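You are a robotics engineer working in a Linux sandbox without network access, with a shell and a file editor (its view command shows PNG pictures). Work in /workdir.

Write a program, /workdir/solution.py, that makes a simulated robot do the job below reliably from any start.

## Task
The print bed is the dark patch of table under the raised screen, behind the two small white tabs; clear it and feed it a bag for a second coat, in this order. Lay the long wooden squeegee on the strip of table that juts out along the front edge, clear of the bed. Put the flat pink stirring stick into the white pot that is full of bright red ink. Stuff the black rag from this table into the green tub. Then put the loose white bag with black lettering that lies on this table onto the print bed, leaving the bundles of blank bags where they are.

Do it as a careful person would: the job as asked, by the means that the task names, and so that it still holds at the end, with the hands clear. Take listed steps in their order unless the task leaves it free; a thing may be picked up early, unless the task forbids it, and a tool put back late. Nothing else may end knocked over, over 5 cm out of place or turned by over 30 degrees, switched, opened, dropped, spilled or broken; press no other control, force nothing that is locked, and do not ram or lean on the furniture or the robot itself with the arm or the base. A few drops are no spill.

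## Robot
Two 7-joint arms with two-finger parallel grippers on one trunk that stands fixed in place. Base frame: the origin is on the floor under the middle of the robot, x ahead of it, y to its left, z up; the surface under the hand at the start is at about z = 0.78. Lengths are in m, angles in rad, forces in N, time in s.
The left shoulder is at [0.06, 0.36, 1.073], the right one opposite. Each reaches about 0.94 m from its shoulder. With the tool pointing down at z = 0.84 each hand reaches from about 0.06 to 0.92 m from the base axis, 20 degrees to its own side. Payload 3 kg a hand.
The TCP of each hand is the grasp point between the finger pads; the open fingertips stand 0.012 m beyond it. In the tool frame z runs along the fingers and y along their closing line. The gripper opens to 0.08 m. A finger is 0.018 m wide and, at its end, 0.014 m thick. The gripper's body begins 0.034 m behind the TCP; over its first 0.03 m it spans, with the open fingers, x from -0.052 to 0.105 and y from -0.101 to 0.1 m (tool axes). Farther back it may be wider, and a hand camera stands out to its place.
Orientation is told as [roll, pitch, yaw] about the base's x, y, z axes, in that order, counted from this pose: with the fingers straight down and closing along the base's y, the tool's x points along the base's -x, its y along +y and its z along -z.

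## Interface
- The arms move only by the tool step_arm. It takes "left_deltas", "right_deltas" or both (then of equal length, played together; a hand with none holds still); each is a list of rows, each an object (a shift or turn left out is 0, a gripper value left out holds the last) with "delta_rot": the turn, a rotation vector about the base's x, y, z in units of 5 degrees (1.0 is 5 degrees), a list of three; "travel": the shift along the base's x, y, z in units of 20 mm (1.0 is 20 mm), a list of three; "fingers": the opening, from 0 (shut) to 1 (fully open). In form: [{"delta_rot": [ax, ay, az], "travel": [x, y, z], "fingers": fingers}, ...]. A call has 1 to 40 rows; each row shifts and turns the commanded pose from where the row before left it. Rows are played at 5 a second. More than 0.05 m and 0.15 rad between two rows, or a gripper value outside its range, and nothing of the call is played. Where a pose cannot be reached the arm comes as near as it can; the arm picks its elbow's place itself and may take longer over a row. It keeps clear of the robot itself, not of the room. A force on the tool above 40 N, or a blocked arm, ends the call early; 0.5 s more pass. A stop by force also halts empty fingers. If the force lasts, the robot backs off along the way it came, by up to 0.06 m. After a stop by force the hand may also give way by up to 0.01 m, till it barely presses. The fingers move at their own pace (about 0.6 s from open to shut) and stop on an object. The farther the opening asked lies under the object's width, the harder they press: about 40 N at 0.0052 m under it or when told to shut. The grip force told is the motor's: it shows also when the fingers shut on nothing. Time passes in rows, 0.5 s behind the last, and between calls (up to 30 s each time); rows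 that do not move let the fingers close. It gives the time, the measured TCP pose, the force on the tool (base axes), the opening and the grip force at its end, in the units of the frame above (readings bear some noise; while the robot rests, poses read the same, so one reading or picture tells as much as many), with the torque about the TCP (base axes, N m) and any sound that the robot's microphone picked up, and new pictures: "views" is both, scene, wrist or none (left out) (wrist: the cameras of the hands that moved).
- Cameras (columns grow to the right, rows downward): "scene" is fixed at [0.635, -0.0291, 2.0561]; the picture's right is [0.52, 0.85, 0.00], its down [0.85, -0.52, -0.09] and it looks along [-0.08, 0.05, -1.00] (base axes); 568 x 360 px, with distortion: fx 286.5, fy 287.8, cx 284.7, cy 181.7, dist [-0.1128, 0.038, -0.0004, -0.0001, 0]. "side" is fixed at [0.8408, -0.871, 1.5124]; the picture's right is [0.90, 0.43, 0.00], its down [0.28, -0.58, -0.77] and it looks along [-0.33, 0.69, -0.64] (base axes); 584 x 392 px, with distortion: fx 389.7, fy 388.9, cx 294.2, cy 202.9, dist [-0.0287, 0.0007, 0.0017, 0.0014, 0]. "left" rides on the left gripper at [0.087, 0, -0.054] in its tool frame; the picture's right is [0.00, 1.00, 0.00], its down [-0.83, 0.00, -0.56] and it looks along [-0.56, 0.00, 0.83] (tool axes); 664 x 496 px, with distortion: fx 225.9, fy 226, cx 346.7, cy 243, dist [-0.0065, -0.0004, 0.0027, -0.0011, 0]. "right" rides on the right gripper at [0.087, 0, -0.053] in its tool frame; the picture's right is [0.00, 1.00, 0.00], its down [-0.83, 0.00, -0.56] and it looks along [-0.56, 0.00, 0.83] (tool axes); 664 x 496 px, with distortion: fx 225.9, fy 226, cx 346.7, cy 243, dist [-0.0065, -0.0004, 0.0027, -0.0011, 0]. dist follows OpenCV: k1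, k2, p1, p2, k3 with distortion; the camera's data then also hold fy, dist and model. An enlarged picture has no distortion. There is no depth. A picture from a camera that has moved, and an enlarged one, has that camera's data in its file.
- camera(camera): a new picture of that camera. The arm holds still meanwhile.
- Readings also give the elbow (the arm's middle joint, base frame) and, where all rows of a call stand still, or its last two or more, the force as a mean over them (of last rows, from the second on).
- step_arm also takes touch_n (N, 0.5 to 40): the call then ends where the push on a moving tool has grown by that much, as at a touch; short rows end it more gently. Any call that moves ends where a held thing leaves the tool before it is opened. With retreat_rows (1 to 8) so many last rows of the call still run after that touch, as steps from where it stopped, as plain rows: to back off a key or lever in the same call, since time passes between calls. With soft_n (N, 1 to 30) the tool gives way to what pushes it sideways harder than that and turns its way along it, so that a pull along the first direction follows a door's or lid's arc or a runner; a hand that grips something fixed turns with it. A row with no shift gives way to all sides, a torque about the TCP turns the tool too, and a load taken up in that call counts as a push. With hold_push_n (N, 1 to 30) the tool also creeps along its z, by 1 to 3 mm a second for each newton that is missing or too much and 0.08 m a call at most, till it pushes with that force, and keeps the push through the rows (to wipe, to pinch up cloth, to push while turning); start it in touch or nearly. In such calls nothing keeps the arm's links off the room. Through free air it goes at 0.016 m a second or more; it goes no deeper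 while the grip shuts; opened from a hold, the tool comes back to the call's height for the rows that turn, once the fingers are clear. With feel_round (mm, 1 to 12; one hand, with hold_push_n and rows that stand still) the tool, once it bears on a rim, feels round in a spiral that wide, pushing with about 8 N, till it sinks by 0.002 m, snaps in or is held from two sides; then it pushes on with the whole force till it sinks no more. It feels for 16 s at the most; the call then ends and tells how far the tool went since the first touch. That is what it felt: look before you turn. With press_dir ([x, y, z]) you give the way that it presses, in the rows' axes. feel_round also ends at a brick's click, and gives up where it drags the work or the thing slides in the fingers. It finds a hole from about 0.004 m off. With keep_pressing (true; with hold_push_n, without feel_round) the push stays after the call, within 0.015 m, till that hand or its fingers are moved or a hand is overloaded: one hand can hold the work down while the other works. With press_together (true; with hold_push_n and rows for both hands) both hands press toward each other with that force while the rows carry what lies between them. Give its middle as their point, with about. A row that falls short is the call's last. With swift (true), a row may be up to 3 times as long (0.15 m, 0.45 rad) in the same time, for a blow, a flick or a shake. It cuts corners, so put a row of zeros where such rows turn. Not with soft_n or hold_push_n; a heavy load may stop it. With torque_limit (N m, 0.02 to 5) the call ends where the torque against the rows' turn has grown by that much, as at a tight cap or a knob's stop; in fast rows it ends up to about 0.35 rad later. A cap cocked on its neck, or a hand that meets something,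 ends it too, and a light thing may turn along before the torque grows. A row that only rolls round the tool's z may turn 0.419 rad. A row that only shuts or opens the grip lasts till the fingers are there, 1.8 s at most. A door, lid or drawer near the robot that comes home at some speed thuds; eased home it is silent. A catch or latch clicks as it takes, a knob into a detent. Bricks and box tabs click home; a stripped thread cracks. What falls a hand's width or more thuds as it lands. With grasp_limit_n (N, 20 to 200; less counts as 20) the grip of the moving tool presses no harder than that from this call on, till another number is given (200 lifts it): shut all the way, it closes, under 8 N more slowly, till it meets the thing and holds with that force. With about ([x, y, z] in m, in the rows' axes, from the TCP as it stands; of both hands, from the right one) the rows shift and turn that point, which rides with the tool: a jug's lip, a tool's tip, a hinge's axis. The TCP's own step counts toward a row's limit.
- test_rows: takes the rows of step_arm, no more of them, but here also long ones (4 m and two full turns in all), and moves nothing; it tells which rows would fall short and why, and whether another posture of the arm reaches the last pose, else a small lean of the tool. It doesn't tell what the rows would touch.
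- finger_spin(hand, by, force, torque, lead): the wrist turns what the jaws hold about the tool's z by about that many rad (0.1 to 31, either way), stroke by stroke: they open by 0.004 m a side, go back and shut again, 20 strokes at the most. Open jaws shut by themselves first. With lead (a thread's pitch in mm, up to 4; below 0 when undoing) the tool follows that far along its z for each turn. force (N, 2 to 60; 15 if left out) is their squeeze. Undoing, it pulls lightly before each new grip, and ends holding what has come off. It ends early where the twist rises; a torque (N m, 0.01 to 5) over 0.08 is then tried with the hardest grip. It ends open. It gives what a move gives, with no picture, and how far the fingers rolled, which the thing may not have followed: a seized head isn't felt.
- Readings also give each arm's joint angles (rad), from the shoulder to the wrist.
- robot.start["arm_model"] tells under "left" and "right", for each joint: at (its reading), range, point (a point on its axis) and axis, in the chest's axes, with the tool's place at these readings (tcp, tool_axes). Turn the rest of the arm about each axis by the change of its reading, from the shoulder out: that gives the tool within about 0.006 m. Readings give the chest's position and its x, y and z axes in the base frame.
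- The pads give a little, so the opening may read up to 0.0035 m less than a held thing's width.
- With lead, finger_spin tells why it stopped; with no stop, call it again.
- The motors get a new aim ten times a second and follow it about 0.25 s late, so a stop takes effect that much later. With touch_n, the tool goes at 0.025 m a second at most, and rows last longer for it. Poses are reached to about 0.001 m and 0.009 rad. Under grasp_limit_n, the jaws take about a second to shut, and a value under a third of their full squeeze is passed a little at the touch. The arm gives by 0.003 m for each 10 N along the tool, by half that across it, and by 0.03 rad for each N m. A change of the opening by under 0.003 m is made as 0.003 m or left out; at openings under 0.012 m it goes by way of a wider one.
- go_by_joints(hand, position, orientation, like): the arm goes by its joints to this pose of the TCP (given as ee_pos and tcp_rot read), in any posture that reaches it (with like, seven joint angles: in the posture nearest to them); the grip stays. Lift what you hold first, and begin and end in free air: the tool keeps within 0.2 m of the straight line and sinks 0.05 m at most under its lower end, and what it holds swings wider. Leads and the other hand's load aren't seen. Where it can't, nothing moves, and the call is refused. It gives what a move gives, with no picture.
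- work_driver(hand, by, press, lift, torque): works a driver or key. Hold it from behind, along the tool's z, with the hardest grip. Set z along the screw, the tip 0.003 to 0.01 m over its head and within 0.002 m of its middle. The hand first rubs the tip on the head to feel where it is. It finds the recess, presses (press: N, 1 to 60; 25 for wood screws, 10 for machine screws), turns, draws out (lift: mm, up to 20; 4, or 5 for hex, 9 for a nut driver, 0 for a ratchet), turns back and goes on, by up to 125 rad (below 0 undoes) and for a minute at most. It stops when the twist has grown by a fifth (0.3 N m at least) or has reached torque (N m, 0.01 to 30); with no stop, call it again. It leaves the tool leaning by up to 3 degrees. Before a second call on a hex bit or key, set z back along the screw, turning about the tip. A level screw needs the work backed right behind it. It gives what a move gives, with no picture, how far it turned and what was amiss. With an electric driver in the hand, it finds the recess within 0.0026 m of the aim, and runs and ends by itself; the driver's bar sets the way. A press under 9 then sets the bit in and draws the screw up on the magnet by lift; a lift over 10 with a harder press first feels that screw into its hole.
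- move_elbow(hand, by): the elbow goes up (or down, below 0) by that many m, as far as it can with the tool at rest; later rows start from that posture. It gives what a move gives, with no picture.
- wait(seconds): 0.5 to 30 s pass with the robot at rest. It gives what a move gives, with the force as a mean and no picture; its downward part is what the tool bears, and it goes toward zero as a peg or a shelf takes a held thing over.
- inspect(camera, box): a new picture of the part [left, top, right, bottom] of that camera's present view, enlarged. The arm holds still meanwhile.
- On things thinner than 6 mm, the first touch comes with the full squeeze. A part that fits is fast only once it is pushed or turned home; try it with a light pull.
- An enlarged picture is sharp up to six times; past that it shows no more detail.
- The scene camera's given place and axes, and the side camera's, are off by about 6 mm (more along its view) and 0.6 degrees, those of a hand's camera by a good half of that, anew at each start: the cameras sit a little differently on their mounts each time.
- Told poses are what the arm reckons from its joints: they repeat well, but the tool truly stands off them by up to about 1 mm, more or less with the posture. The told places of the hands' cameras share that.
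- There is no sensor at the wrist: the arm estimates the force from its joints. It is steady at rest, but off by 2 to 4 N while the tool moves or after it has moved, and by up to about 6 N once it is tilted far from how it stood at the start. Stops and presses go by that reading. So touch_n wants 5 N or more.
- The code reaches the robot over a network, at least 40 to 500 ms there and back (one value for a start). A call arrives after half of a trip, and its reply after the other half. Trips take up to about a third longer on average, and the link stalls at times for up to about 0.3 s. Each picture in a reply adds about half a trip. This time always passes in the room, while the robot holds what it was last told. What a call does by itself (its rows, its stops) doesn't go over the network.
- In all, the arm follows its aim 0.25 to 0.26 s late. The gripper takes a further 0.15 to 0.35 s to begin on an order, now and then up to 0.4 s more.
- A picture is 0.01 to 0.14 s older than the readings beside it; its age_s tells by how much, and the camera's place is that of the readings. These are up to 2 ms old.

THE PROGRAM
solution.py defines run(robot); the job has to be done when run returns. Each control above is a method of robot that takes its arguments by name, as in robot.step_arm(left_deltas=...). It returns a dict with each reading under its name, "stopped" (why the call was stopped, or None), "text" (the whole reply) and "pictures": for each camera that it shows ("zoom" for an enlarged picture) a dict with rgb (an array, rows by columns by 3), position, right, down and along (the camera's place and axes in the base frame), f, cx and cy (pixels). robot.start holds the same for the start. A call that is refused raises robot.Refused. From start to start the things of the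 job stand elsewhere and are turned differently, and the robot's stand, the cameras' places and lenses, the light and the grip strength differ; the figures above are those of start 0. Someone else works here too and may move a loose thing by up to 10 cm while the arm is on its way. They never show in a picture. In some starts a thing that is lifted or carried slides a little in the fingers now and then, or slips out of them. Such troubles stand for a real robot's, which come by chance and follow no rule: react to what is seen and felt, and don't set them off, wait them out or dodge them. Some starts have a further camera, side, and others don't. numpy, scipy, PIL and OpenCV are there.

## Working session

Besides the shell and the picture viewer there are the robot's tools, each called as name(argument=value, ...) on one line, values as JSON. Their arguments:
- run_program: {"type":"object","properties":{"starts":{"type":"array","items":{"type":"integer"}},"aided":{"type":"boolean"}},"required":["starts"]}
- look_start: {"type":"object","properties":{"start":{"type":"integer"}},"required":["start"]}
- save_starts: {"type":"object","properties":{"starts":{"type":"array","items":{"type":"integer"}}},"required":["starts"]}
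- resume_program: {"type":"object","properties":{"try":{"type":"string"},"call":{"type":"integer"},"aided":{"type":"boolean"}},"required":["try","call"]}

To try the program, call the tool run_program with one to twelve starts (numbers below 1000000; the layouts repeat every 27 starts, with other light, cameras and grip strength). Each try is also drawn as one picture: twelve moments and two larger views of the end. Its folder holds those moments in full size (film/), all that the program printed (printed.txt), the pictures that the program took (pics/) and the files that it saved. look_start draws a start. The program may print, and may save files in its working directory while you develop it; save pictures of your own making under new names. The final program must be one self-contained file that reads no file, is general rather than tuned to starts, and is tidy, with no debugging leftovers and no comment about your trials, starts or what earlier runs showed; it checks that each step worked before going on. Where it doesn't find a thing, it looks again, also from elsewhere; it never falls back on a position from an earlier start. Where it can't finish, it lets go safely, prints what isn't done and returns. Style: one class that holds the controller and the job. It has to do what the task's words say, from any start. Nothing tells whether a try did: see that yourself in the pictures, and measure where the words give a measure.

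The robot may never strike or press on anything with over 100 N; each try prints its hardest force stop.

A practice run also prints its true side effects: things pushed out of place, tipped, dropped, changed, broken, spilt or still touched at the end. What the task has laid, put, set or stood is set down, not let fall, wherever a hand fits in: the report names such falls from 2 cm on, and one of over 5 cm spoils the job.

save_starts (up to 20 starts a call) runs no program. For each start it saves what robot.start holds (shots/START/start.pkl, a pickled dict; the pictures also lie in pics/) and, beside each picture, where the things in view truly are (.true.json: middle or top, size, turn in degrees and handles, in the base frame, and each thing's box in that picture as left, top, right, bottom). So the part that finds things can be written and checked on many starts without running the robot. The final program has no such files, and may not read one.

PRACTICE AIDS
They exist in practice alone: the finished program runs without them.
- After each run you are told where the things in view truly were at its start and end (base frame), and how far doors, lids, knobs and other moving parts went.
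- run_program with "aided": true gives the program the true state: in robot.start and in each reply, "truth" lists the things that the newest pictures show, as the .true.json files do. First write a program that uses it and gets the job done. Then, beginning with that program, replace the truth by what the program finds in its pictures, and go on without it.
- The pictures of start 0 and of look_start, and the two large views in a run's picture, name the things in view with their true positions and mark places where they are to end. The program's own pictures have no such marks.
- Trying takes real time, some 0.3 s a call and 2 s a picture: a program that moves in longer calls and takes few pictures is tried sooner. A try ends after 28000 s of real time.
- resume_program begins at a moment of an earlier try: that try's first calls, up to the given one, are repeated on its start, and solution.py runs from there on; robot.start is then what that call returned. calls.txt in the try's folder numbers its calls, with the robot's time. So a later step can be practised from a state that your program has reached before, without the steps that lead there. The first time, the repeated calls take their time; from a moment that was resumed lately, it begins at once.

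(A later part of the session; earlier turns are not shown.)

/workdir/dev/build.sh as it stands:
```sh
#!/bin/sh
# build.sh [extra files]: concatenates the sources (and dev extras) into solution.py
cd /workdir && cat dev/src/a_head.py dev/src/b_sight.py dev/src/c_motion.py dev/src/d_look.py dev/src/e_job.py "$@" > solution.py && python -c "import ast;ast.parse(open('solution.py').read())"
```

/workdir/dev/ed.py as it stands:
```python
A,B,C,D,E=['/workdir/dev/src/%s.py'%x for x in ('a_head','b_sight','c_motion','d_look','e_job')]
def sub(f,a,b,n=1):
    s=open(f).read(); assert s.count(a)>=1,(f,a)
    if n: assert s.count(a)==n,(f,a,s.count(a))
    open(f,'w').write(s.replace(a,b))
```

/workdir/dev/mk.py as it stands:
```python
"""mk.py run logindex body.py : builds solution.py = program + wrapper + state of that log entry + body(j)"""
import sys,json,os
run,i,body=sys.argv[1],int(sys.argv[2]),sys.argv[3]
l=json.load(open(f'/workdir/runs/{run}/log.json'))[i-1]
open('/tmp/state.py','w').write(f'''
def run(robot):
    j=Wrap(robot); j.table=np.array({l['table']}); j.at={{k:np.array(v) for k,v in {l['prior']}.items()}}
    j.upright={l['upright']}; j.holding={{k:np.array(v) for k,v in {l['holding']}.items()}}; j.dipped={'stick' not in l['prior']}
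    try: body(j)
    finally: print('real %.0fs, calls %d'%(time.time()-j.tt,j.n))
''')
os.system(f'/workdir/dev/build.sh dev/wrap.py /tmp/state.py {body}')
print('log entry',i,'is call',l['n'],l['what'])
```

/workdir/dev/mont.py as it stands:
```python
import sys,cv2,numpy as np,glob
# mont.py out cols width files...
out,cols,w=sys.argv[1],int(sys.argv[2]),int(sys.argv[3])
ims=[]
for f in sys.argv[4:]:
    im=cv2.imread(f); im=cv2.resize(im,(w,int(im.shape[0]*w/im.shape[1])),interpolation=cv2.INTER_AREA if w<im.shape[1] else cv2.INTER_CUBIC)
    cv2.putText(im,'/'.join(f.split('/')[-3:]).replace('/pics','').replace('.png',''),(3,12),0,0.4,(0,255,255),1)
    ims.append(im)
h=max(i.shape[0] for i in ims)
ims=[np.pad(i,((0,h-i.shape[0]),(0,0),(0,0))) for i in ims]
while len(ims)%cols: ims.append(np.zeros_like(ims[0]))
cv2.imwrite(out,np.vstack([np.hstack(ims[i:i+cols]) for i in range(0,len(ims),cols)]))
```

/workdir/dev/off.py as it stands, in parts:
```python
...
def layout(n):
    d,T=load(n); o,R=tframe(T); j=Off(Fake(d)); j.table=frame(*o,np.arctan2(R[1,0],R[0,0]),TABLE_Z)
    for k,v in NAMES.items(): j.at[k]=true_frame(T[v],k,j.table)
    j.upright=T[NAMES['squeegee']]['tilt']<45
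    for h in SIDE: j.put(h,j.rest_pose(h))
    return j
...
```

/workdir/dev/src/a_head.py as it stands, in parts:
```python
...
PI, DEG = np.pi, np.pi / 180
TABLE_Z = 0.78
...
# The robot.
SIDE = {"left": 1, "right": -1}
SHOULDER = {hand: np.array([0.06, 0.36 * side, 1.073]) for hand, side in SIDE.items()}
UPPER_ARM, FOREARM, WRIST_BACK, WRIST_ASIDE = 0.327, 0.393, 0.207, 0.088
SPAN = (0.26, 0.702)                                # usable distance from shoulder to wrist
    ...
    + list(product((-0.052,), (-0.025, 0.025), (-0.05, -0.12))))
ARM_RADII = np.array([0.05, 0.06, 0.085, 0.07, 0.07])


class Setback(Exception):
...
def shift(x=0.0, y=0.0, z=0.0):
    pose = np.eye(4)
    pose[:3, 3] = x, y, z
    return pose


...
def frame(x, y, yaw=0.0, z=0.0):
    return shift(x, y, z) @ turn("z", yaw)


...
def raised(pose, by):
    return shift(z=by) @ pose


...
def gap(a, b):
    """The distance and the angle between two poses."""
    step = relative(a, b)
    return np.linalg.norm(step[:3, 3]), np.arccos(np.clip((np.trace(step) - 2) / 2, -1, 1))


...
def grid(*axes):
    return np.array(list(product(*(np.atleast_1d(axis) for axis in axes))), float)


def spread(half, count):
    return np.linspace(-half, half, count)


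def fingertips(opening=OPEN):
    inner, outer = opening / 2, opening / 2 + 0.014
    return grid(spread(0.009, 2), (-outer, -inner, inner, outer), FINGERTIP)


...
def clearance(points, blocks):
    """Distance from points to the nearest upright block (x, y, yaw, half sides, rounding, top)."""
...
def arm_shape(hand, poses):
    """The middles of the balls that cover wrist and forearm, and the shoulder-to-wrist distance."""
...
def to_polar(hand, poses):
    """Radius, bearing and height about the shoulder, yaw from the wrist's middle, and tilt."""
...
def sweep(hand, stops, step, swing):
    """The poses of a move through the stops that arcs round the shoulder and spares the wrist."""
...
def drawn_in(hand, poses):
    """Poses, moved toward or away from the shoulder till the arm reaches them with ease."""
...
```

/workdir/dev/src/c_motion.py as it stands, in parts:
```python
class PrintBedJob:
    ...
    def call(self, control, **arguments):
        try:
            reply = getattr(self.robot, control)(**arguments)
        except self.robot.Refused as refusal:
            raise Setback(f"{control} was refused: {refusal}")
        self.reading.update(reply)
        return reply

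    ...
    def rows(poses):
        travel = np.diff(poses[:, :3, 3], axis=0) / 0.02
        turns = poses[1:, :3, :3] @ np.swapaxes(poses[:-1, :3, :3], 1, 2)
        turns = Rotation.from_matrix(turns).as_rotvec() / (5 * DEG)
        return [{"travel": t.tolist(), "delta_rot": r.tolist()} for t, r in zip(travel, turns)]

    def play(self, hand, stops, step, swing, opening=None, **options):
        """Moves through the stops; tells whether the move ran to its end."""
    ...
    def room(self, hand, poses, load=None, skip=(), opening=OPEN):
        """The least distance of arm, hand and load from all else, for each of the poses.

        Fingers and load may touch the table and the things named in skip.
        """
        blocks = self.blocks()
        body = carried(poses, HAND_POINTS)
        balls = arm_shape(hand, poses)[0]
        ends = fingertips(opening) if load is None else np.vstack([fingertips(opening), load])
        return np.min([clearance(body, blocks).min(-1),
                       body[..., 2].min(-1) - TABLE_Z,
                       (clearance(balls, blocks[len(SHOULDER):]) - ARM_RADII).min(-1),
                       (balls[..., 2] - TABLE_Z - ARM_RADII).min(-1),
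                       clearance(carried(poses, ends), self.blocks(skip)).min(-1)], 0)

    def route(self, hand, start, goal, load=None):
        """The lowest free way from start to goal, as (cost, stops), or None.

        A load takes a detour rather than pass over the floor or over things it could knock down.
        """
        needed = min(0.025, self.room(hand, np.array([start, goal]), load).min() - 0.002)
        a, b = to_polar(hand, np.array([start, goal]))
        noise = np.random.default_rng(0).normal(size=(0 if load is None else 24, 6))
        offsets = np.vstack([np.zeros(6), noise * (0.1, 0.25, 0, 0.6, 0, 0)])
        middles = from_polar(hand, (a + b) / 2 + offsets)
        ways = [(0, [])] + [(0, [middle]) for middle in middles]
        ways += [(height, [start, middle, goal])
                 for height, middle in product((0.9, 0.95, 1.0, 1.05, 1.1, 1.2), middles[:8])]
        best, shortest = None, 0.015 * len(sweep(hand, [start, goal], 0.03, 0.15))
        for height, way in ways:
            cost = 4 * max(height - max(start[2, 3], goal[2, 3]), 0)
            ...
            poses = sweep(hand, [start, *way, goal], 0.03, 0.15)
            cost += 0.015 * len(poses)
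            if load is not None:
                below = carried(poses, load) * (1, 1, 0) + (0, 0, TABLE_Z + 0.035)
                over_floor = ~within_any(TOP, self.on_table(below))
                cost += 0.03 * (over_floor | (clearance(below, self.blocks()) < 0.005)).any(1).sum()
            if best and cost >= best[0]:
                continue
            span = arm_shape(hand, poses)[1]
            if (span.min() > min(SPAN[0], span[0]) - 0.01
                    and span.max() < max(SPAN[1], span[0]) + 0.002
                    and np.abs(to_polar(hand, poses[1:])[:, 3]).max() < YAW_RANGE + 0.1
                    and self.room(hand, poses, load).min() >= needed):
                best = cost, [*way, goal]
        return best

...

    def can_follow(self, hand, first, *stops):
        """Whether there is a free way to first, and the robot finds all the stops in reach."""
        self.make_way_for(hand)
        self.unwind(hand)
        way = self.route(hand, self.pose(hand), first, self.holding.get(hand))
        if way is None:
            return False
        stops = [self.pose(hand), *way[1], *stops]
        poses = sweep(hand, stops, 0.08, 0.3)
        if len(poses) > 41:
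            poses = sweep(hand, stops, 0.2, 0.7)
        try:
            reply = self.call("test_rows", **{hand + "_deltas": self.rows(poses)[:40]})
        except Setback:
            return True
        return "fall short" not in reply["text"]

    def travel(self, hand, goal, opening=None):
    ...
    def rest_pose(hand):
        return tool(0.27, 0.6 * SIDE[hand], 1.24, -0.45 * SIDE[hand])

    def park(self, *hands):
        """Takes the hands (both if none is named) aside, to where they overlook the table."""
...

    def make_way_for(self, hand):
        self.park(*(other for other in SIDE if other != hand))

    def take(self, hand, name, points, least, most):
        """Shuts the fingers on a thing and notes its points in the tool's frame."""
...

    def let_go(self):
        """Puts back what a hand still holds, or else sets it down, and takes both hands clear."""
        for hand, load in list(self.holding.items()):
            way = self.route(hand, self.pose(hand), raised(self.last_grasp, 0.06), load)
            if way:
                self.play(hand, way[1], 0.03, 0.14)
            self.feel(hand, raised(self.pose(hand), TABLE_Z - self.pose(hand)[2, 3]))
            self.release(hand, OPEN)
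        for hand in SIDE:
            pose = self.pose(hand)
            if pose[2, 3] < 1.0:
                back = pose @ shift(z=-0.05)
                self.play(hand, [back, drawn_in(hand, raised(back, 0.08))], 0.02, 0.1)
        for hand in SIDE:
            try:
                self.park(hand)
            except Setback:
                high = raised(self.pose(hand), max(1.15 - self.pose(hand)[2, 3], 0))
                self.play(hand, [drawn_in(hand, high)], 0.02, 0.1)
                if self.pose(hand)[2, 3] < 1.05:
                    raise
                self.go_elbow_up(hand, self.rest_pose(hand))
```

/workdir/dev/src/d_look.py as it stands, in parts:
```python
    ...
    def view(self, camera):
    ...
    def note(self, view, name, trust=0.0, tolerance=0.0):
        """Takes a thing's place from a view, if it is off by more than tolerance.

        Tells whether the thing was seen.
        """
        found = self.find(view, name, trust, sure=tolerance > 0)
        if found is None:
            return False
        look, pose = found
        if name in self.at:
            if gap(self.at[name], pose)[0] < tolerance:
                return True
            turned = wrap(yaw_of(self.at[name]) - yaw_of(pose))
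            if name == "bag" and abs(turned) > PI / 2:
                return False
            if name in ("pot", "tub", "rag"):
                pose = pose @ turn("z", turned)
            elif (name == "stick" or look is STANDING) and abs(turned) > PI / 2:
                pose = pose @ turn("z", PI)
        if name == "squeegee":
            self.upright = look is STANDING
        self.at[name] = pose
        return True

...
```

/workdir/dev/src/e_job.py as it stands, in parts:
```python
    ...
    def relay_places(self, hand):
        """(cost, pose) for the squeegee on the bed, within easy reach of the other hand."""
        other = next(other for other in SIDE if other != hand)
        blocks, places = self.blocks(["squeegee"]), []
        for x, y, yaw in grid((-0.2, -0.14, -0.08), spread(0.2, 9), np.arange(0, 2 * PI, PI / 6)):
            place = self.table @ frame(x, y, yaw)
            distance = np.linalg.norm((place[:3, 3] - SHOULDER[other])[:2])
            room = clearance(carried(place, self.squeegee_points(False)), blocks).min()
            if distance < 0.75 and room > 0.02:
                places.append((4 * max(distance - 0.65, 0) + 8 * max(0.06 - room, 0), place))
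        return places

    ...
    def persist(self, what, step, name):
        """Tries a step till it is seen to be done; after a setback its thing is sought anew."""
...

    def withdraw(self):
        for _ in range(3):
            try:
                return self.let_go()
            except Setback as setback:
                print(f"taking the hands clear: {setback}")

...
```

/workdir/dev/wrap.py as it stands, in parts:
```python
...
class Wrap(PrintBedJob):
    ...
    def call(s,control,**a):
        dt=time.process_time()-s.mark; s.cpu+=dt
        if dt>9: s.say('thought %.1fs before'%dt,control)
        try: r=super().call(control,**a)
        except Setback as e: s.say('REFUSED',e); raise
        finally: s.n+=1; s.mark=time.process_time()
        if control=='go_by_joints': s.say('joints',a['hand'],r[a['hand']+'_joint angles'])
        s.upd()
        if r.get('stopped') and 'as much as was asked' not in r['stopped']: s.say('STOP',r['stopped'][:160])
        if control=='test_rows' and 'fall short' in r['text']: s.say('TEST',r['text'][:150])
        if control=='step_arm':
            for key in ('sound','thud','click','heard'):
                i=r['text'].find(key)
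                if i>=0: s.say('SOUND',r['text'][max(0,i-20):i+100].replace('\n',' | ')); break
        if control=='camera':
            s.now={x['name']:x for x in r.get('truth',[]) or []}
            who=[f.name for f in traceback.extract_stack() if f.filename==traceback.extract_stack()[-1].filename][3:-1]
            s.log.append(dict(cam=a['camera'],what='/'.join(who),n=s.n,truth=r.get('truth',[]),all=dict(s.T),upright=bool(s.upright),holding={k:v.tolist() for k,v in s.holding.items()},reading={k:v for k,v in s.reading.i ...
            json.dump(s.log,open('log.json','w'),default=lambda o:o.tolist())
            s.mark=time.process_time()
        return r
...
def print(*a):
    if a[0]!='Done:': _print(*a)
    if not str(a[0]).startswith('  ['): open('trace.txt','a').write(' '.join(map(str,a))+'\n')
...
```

```bash
cd /workdir/dev; cat > /tmp/e.py <<'EOF'
from ed import *
sub(A,'''ARM_RADII = np.array([0.05, 0.06, 0.085, 0.07, 0.07])
''','''ARM_RADII = np.array([0.05, 0.06, 0.085, 0.07, 0.07])
ARMS_APART = 0.25                                   # from an arm to the other one's shoulder
''')
sub(C,'''        ends = fingertips(opening) if load is None else np.vstack([fingertips(opening), load])
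        return np.min([clearance(body, blocks).min(-1),
''','''        ends = fingertips(opening) if load is None else np.vstack([fingertips(opening), load])
        apart = np.linalg.norm((balls - SHOULDER[OTHER[hand]])[..., :2], axis=-1)
        return np.min([clearance(body, blocks).min(-1),
                       apart.min(-1) - ARMS_APART,
''')
sub(A,'''SIDE = {"left": 1, "right": -1}
''','''SIDE = {"left": 1, "right": -1}
OTHER = {"left": "right", "right": "left"}
''')
sub(C,'''    def make_way_for(self, hand):
        self.park(*(other for other in SIDE if other != hand))

''','')
sub(C,'self.make_way_for(hand)','self.park(OTHER[hand])')
sub(D,'self.make_way_for(hand)','self.park(OTHER[hand])')
sub(E,'''        other = next(other for other in SIDE if other != hand)
''','')
sub(E,'SHOULDER[other]','SHOULDER[OTHER[hand]]')
sub(C,'''    def can_follow(self, hand, first, *stops):
''','''    def in_reach(self, hand, *stops):
        """Whether the robot, asked beforehand, finds no fault with a move through the stops."""
        poses = sweep(hand, [self.pose(hand), *stops], 0.08, 0.3)
        if len(poses) > 41:
            poses = sweep(hand, [self.pose(hand), *stops], 0.2, 0.7)
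        try:
            reply = self.call("test_rows", **{hand + "_deltas": self.rows(poses)[:40]})
        except Setback:
            return True
        return "fall short" not in reply["text"]

    def can_follow(self, hand, first, *stops):
''')
sub(C,'''        if way is None:
            return False
        stops = [self.pose(hand), *way[1], *stops]
        poses = sweep(hand, stops, 0.08, 0.3)
        if len(poses) > 41:
            poses = sweep(hand, stops, 0.2, 0.7)
        try:
            reply = self.call("test_rows", **{hand + "_deltas": self.rows(poses)[:40]})
        except Setback:
            return True
        return "fall short" not in reply["text"]
''','''        return way is not None and self.in_reach(hand, *way[1], *stops)
''')
sub(C,'''    def let_go(self):
''','''    def edge_away(self, hand):
        """Takes one step up, by any way that is free and in reach, best toward the rest pose."""
        pose, rest = self.pose(hand), self.rest_pose(hand)
        goals = [shift(*step) @ pose for step in grid(*[spread(0.06, 3)] * 2, (0.02, 0.08))]
        for goal in sorted(goals, key=lambda goal: gap(goal, rest)[0] - goal[2, 3]):
            room = self.room(hand, sweep(hand, [pose, goal], 0.01, 0.1))
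            if room.min() > min(room[0], 0.01) - 0.002 and self.in_reach(hand, goal):
                self.play(hand, [goal], 0.01, 0.1, touch_n=10)
                return

    def let_go(self):
''')
sub(C,'''                high = raised(self.pose(hand), max(1.15 - self.pose(hand)[2, 3], 0))
                self.play(hand, [drawn_in(hand, high)], 0.02, 0.1)
                if self.pose(hand)[2, 3] < 1.05:
''','''                self.edge_away(hand)
                if self.pose(hand)[2, 3] < 1.1:
''')
sub(E,'''    def withdraw(self):
        for _ in range(3):
''','''    def withdraw(self):
        for _ in range(5):
''')
EOF
PYTHONPATH=. python /tmp/e.py; sed -n '/def edge_away/,$p' src/c_motion.py; cat > x8.py <<'EOF'
def body(j):
    j.holding={}; j.upright=False; j.dipped=False
    j.at['squeegee']=frame(.395,-.269,-89*DEG,TABLE_Z)
    j.withdraw()
    print(j.reading['left_ee_pos'],j.reading['left_joint angles'])
    j.at.pop('squeegee'); print(j.persist('sq',j.lay_squeegee,'squeegee'))
EOF
cd ..; python dev/mk.py 031_start107 10 dev/x8.py
```

```text
    def edge_away(self, hand):
        """Takes one step up, by any way that is free and in reach, best toward the rest pose."""
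        pose, rest = self.pose(hand), self.rest_pose(hand)
        goals = [shift(*step) @ pose for step in grid(*[spread(0.06, 3)] * 2, (0.02, 0.08))]
        for goal in sorted(goals, key=lambda goal: gap(goal, rest)[0] - goal[2, 3]):
            room = self.room(hand, sweep(hand, [pose, goal], 0.01, 0.1))
            if room.min() > min(room[0], 0.01) - 0.002 and self.in_reach(hand, goal):
                self.play(hand, [goal], 0.01, 0.1, touch_n=10)
                return

    def let_go(self):
        """Puts back what a hand still holds, or else sets it down, and takes both hands clear."""
        for hand, load in list(self.holding.items()):
            way = self.route(hand, self.pose(hand), raised(self.last_grasp, 0.06), load)
            if way:
                self.play(hand, way[1], 0.03, 0.14)
            self.feel(hand, raised(self.pose(hand), TABLE_Z - self.pose(hand)[2, 3]))
            self.release(hand, OPEN)
        for hand in SIDE:
            pose = self.pose(hand)
            if pose[2, 3] < 1.0:
                back = pose @ shift(z=-0.05)
                self.play(hand, [back, drawn_in(hand, raised(back, 0.08))], 0.02, 0.1)
        for hand in SIDE:
            try:
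                self.park(hand)
            except Setback:
                self.edge_away(hand)
                if self.pose(hand)[2, 3] < 1.1:
                    raise
                self.go_elbow_up(hand, self.rest_pose(hand))

log entry 10 is call 38 lay_squeegee/glance/view
```

resume_program(try="031_start107", call=43)

```text
start 107: the program ran to its end; ended at 133 s after 6 calls; force stops 0; side effects: none; picture: runs/032_start107/film.png
truly, at the start (base frame, m): long squeegee middle [0.637, -0.094, 0.822], turned -88.0 degrees; table front strip top [0.425, -0.595, 0.78], turned -90.0 degrees; pink ink stirrer middle [0.887, -0.157, 0.783], turned -36.0 degrees; red ink pot middle [0.518, -0.069, 0.828], turned 32.0 degrees; black rag middle [0.809, -0.332, 0.789], its own corners [[0.741, -0.384, 0.78], [0.873, -0.389, 0.78], [0.88, -0.267, 0.78], [0.728, -0.268, 0.784]], 72% lying open; green tub middle [0.479, -0.533, 0.835], turned -45.0 degrees; freshly printed carrier bag middle [0.813, 0.413, 0.812], its own corners [[0.842, 0.755, 0.819], [0.491, 0.33, 0.78], [0.781, 0.08, 0.78], [1.133, 0.495, 0.782]], 100% lying open; print bed top [0.842, -0.143, 0.78], turned -90.0 degrees; lid middle [0.827, -0.566, 1.008], turned 4.0 degrees; green ink pot middle [0.725, -0.6, 0.828], turned -50.0 degrees; large thinner bottle middle [0.827, -0.566, 0.896], turned 4.0 degrees
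truly, at the end (base frame, m): long squeegee middle [0.395, -0.269, 0.79], turned -89.0 degrees; table front strip top [0.425, -0.595, 0.78], turned -90.0 degrees; pink ink stirrer middle [0.887, -0.157, 0.783], turned -36.0 degrees; red ink pot middle [0.518, -0.069, 0.828], turned 32.0 degrees; black rag middle [0.809, -0.332, 0.789], its own corners [[0.741, -0.384, 0.78], [0.873, -0.389, 0.78], [0.88, -0.267, 0.78], [0.728, -0.268, 0.784]], 72% lying open; green tub middle [0.479, -0.533, 0.835], turned -45.0 degrees; freshly printed carrier bag middle [0.813, 0.413, 0.812], its own corners [[0.842, 0.755, 0.819], [0.491, 0.33, 0.78], [0.781, 0.08, 0.78], [1.133, 0.495, 0.782]], 100% lying open; print bed top [0.842, -0.143, 0.78], turned -90.0 degrees
[0.2709, 0.6004, 1.239] [-0.571, -0.759, -0.182, 2.307, -0.126, 1.581, -1.161]
True
real 19s, calls 6
```

```bash
cd /workdir/dev; cat ../runs/032_start107/calls.txt | tail -7; cat > /tmp/e.py <<'EOF'
from ed import *
sub(C,'''        needed = min(0.025, self.room(hand, np.array([start, goal]), load).min() - 0.002)
        a, b = to_polar(hand, np.array([start, goal]))
''','''        ends = np.array([start, goal])
        at_ends, (a, b) = self.room(hand, ends, load), to_polar(hand, ends)
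''')
sub(C,'''            span = arm_shape(hand, poses)[1]
            if (span.min() > min(SPAN[0], span[0]) - 0.01
''','''            span = arm_shape(hand, poses)[1]
            away = np.linalg.norm((poses[:, None] - ends)[..., :3, 3], axis=-1)
            needed = np.minimum((at_ends + 0.3 * away).min(1), np.clip(at_ends.min(), 0.007, 0.027))
            if (span.min() > min(SPAN[0], span[0]) - 0.01
''')
sub(C,'self.room(hand, poses, load).min() >= needed):','(self.room(hand, poses, load) >= needed - 0.002).all()):')
sub(C,'''        A load takes a detour rather than pass over the floor or over things it could knock down.
''','''        A load takes a detour rather than pass over the floor or over things it could knock down.
        Only near its ends may the way be as tight as they are.
''')
EOF
PYTHONPATH=. python /tmp/e.py
cat > p7.py <<'EOF'
"""second and third choices after slips"""
from off import *
for n in eval(sys.argv[1]):
    j=layout(n); out=[]; t=time.time()
    for name,plan in (('squeegee',j.plan_squeegee),('stick',j.plan_stick),('rag',j.plan_rag)):
        j.failed_aims=[]; s=name[:2]
        for k in range(3):
            c=plan()
            if c is None: s+=' NONE'; break
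            h,g,r=c; j.failed_aims.append(g); j.park()
            ap=np.linalg.norm((arm_shape(h,r)[0]-SHOULDER[OTHER[h]])[...,:2],axis=-1).min()
            s+=' %s%.2f>%.2f/%.2f'%(h[0],to_polar(h,g)[0],to_polar(h,r)[0],ap)
        out.append(s); j.at.pop(name)
    print(n,'%.0fs'%(time.time()-t),' | '.join(out),flush=True)
EOF
(python p7.py "range(0,27,2)" > /tmp/a.txt 2>&1 &  python p7.py "range(1,27,2)" > /tmp/b.txt 2>&1; wait); sort -n /tmp/a.txt /tmp/b.txt
```

```text
43 115.6 s step_arm
44 116.7 s step_arm
45 123.8 s step_arm
46 126.5 s go_by_joints
47 130.3 s step_arm
48 132.5 s go_by_joints
49 133.0 s camera
0 35s sq r0.59>0.33/0.86 r0.59>0.33/0.86 r0.59>0.33/0.86 | st r0.75>0.35/0.50 r0.75>0.35/0.50 r0.76>0.35/0.51 | ra r0.65>0.39/0.74 r0.65>0.39/0.74 r0.65>0.39/0.74
1 31s sq r0.57>0.39/0.92 r0.57>0.39/0.92 r0.57>0.39/0.92 | st l0.81>0.53/0.30 l0.81>0.53/0.30 l0.81>0.54/0.34 | ra r0.65>0.40/0.77 r0.65>0.40/0.77 r0.65>0.40/0.77
2 28s sq l0.63>0.61/0.40 r0.61>0.33/0.65 l0.63>0.61/0.40 | st r0.77>0.47/0.42 l0.74>0.37/0.54 r0.77>0.47/0.42 | ra r0.65>0.24/0.77 r0.65>0.24/0.75 r0.65>0.24/0.77
3 33s sq r0.59>0.49/0.96 r0.59>0.49/0.96 r0.59>0.49/0.96 | st r0.71>0.30/0.55 r0.71>0.30/0.55 r0.69>0.30/0.47 | ra r0.65>0.35/0.77 r0.65>0.35/0.77 r0.65>0.35/0.77
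4 17s sq l0.65>0.64/0.44 r0.66>0.37/0.68 l0.65>0.64/0.44 | st r0.84>0.44/0.36 r0.84>0.44/0.36 r0.84>0.44/0.36 | ra r0.70>0.43/0.77 r0.70>0.43/0.77 r0.70>0.43/0.77
5 14s sq r0.62>0.37/0.68 l0.70>0.64/0.44 l0.70>0.64/0.44 | st r0.80>0.55/0.52 r0.80>0.56/0.56 r0.80>0.55/0.52 | ra r0.70>0.37/0.79 r0.70>0.37/0.79 r0.70>0.37/0.78
6 25s sq r0.63>0.34/0.85 r0.63>0.34/0.85 r0.63>0.34/0.85 | st r0.78>0.38/0.52 r0.78>0.38/0.52 r0.78>0.38/0.54 | ra r0.65>0.29/0.70 r0.65>0.29/0.69 r0.65>0.29/0.70
7 17s sq l0.85>0.57/0.61 l0.85>0.57/0.61 l0.85>0.57/0.61 | st r0.78>0.30/0.44 r0.78>0.30/0.38 r0.78>0.30/0.44 | ra r0.65>0.28/0.61 r0.65>0.28/0.64 r0.65>0.28/0.64
8 24s sq r0.68>0.33/0.74 r0.68>0.33/0.74 r0.68>0.32/0.76 | st l0.79>0.48/0.35 r0.75>0.39/0.56 r0.75>0.36/0.51 | ra r0.70>0.37/0.81 r0.70>0.37/0.82 r0.70>0.37/0.81
9 30s sq r0.58>0.33/0.86 r0.58>0.33/0.86 r0.58>0.53/0.99 | st r0.79>0.46/0.51 r0.79>0.46/0.53 r0.79>0.46/0.51 | ra r0.65>0.25/0.69 r0.65>0.25/0.66 r0.65>0.25/0.69
10 21s sq l0.62>0.74/0.52 l0.62>0.74/0.52 l0.62>0.74/0.52 | st l0.75>0.22/0.72 l0.75>0.23/0.76 l0.75>0.22/0.72 | ra l0.79>0.47/0.62 l0.77>0.47/0.62 l0.79>0.47/0.62
11 33s sq l0.69>0.67/0.26 l0.69>0.67/0.26 l0.69>0.59/0.26 | st l0.82>0.49/0.51 l0.82>0.49/0.52 l0.82>0.49/0.51 | ra r0.65>0.39/0.77 r0.65>0.39/0.77 r0.65>0.39/0.77
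12 25s sq r0.56>0.34/0.85 r0.56>0.44/0.92 r0.56>0.34/0.85 | st r0.77>0.33/0.52 r0.77>0.33/0.52 r0.77>0.33/0.53 | ra r0.65>0.21/0.70 r0.65>0.21/0.70 r0.65>0.21/0.70
13 38s sq r0.84>0.37/0.80 r0.84>0.37/0.80 r0.84>0.37/0.80 | st r0.78>0.37/0.49 r0.78>0.37/0.49 r0.78>0.37/0.49 | ra r0.70>0.43/0.71 r0.70>0.43/0.71 r0.70>0.43/0.71
14 34s sq r0.72>0.46/0.91 r0.72>0.46/0.91 r0.72>0.37/0.84 | st r0.84>0.42/0.48 r0.84>0.42/0.48 l0.81>0.43/0.48 | ra r0.70>0.31/0.70 r0.70>0.31/0.71 r0.70>0.31/0.71
15 28s sq r0.80>0.47/0.31 r0.78>0.46/0.37 r0.80>0.47/0.31 | st l0.84>0.44/0.59 l0.84>0.44/0.59 l0.84>0.44/0.59 | ra r0.67>0.32/0.60 r0.67>0.32/0.64 r0.67>0.32/0.64
16 22s sq r0.71>0.34/0.72 r0.71>0.34/0.72 r0.71>0.34/0.72 | st l0.79>0.45/0.49 l0.79>0.45/0.49 l0.79>0.45/0.49 | ra r0.70>0.44/0.86 r0.70>0.44/0.86 r0.70>0.44/0.86
17 20s sq l0.68>0.65/0.35 r0.57>0.27/0.68 l0.68>0.65/0.35 | st r0.84>0.42/0.45 r0.84>0.42/0.45 r0.84>0.42/0.45 | ra r0.65>0.40/0.75 r0.65>0.40/0.75 r0.65>0.40/0.75
18 27s sq r0.59>0.47/0.94 r0.59>0.47/0.94 r0.59>0.47/0.94 | st r0.75>0.30/0.56 r0.75>0.30/0.54 r0.75>0.30/0.56 | ra r0.65>0.36/0.75 r0.65>0.36/0.74 r0.65>0.36/0.74
19 23s sq r0.68>0.34/0.72 r0.68>0.34/0.72 r0.68>0.34/0.72 | st r0.75>0.49/0.62 r0.75>0.49/0.62 r0.75>0.48/0.59 | ra r0.70>0.41/0.82 r0.70>0.41/0.82 r0.70>0.41/0.82
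20 30s sq r0.58>0.39/0.91 r0.58>0.39/0.91 r0.58>0.33/0.86 | st r0.80>0.43/0.35 r0.80>0.43/0.35 r0.80>0.43/0.38 | ra r0.65>0.25/0.70 r0.65>0.25/0.70 r0.65>0.25/0.70
21 32s sq r0.63>0.46/0.93 r0.63>0.46/0.93 r0.63>0.46/0.93 | st r0.79>0.34/0.51 r0.79>0.34/0.51 r0.79>0.33/0.52 | ra r0.65>0.23/0.78 r0.65>0.23/0.77 r0.65>0.23/0.77
22 34s sq r0.75>0.27/0.75 r0.75>0.27/0.75 r0.75>0.27/0.75 | st l0.81>0.25/0.63 l0.81>0.25/0.63 l0.81>0.25/0.63 | ra r0.67>0.46/0.58 r0.67>0.46/0.58 r0.67>0.46/0.58
23 28s sq r0.71>0.51/0.95 r0.71>0.47/0.92 r0.71>0.51/0.95 | st r0.70>0.34/0.48 r0.70>0.34/0.48 r0.70>0.34/0.48 | ra r0.70>0.32/0.71 r0.70>0.32/0.71 r0.70>0.32/0.71
24 17s sq r0.49>0.32/0.67 l0.75>0.63/0.39 l0.75>0.63/0.39 | st r0.84>0.48/0.46 r0.84>0.48/0.46 r0.84>0.48/0.46 | ra r0.65>0.33/0.77 r0.65>0.33/0.77 r0.65>0.33/0.77
25 34s sq r0.71>0.26/0.79 r0.71>0.26/0.79 r0.71>0.26/0.79 | st l0.80>0.26/0.53 l0.80>0.26/0.53 l0.80>0.26/0.52 | ra r0.71>0.42/0.57 l0.76>0.57/0.42 r0.71>0.42/0.57
26 28s sq r0.64>0.35/0.72 r0.64>0.35/0.72 l0.73>0.60/0.26 | st r0.81>0.50/0.63 r0.81>0.50/0.63 r0.81>0.50/0.63 | ra r0.75>0.45/0.82 r0.75>0.45/0.82 r0.75>0.45/0.82
```

```bash
cd /workdir; grep -h "tub\|pot" runs/031_start100/trace.txt runs/031_start102/trace.txt runs/031_start106/trace.txt | cut -c1-110; cd dev; python s1.py tub 3 500 031_start100:13,18 031_start102:17; cp ../out/m.png ../out/m1.png; python s1.py pot 3 500 031_start106:21,22,23;  python mont.py ../out/m2.png 1 1500 ../out/m1.png ../out/m.png
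```

```text
  [9 18s 26s] note#4 right pot  
  [9 18s 26s] note#4 right tub  
  [52 98s 151s] note#13 right tub   moved 0.031 0 BIG
  [52 98s 151s] note#13 right pot   moved 0.011 0
  [57 111s 186s] note#14 right pot   moved 0.001 0
  [62 119s 197s] note#15 right pot   moved 0.001 0
  [62 119s 197s] stick in pot? True
  [80 156s 298s] note#18 right tub   moved 0.034 0 BIG
  [84 158s 307s] note#19 right tub   moved 0.001 0
  [92 174s 371s] note#20 right tub   moved 0.003 0
  [92 174s 371s] rag in tub? True None
Done: stuffing the rag into the green tub
  [95 180s 378s] plan bag left [0.44, -1.95] -> [0.66, -0.8] spot [-0.233, 0.135] open 0.00 len 0.30 lean 0 1.
  [107 214s 507s] plan bag right [0.76, 0.16] -> [0.61, 0.73] spot [-0.188, 0.12] open 0.08 len 0.44 lean 0 0.
  [111 221s 520s] plan bag right [0.73, 0.05] -> [0.61, 0.73] spot [-0.188, 0.12] open 0.08 len 0.43 lean 0 0.
  [7 13s 19s] note#4 right pot  
  [7 13s 19s] note#4 right tub  
  [50 101s 167s] note#12 right pot   moved 0.006 0
  [55 113s 203s] note#13 right pot   moved 0.004 0
  [60 120s 212s] note#14 right pot   moved 0.001 0
  [60 120s 212s] stick in pot? True
  [77 154s 299s] note#17 right tub NOT SEEN 
  [80 156s 308s] note#18 right tub   moved 0.004 0
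  [89 173s 370s] note#19 right tub   moved 0.004 0
  [89 173s 370s] rag in tub? True None
Done: stuffing the rag into the green tub
  [91 176s 374s] plan bag left [0.4, -2.07] -> [0.6, -0.84] spot [-0.233, 0.135] open 0.00 len 0.30 lean 0 0.8
  [104 214s 511s] plan bag right [0.76, 0.07] -> [0.57, 0.65] spot [-0.188, 0.12] open 0.08 len 0.44 lean 0 0.
  [108 220s 524s] plan bag right [0.73, -0.01] -> [0.57, 0.65] spot [-0.188, 0.12] open 0.08 len 0.42 lean 0 0
  [9 19s 25s] note#4 right pot  
  [9 19s 25s] note#4 right tub  
  [54 111s 163s] note#12 left pot   moved 0.005 0
  [59 123s 197s] note#13 left pot   moved 0.002 0
  [64 130s 213s] note#14 left pot   moved 0.004 0
  [64 130s 213s] stick in pot? True
  [81 166s 292s] note#17 right tub   moved 0.006 0
  [89 181s 351s] note#18 right tub   moved 0.003 0
  [89 181s 351s] rag in tub? True None
Done: stuffing the rag into the green tub
  [91 186s 357s] plan bag left [0.45, -1.98] -> [0.53, -0.65] spot [-0.233, 0.135] open 0.00 len 0.30 lean 0 1
  [102 210s 473s] plan bag left [0.6, -0.78] -> [0.76, -0.19] spot [-0.163, 0.06] open 0.08 len 0.42 lean 0 1.
  [110 227s 496s] note#22 left pot   moved 0.032 0 BIG
  [118 248s 611s] note#23 left pot   moved 0.026 0
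```

View /workdir/out/m2.png

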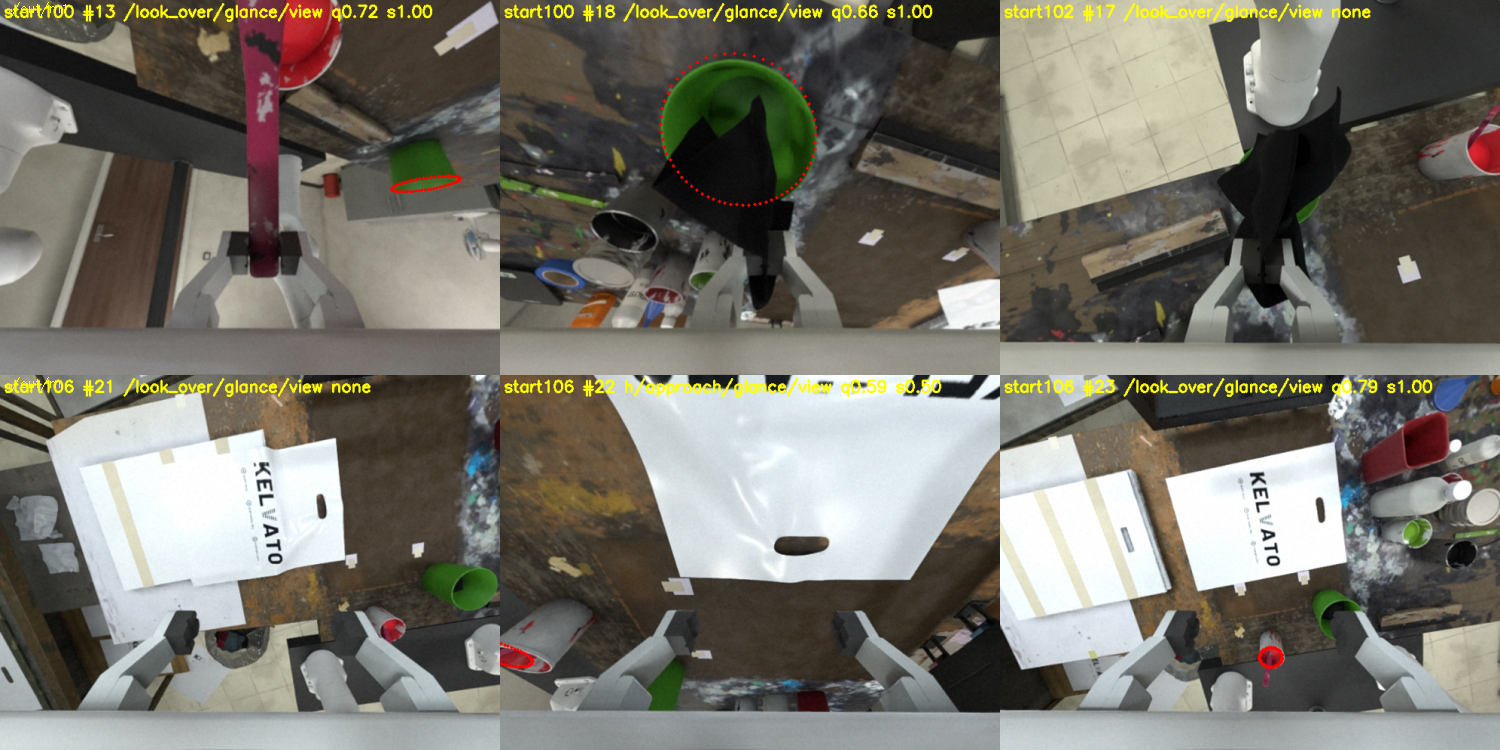

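```bash
cd /workdir/dev; cat > /tmp/e.py <<'EOF'
from ed import *
sub(D,'''            if gap(self.at[name], pose)[0] < tolerance:
''','''            sight = view["eye"] - pose[:3, 3]
            if gap(self.at[name], pose)[0] * sight[2] / np.linalg.norm(sight) < tolerance:
''')
sub(D,'''        Tells whether the thing was seen.
''','''        The flatter the view, the more it has to be off. Tells whether the thing was seen.
''')
EOF
PYTHONPATH=. python /tmp/e.py; sed -i "s/if dt>9: s.say/if dt>14: s.say/" wrap.py; sed -i "s/s.reading\['text'\]\[:400\].replace('\\\\n',' | ')/s.reading['text'][-260:].replace('\\\\n',' | ')/" wrap.py; grep -c "text'\]\[-260" wrap.py; cd ..; dev/build.sh dev/wrap.py
```

```text
1
```

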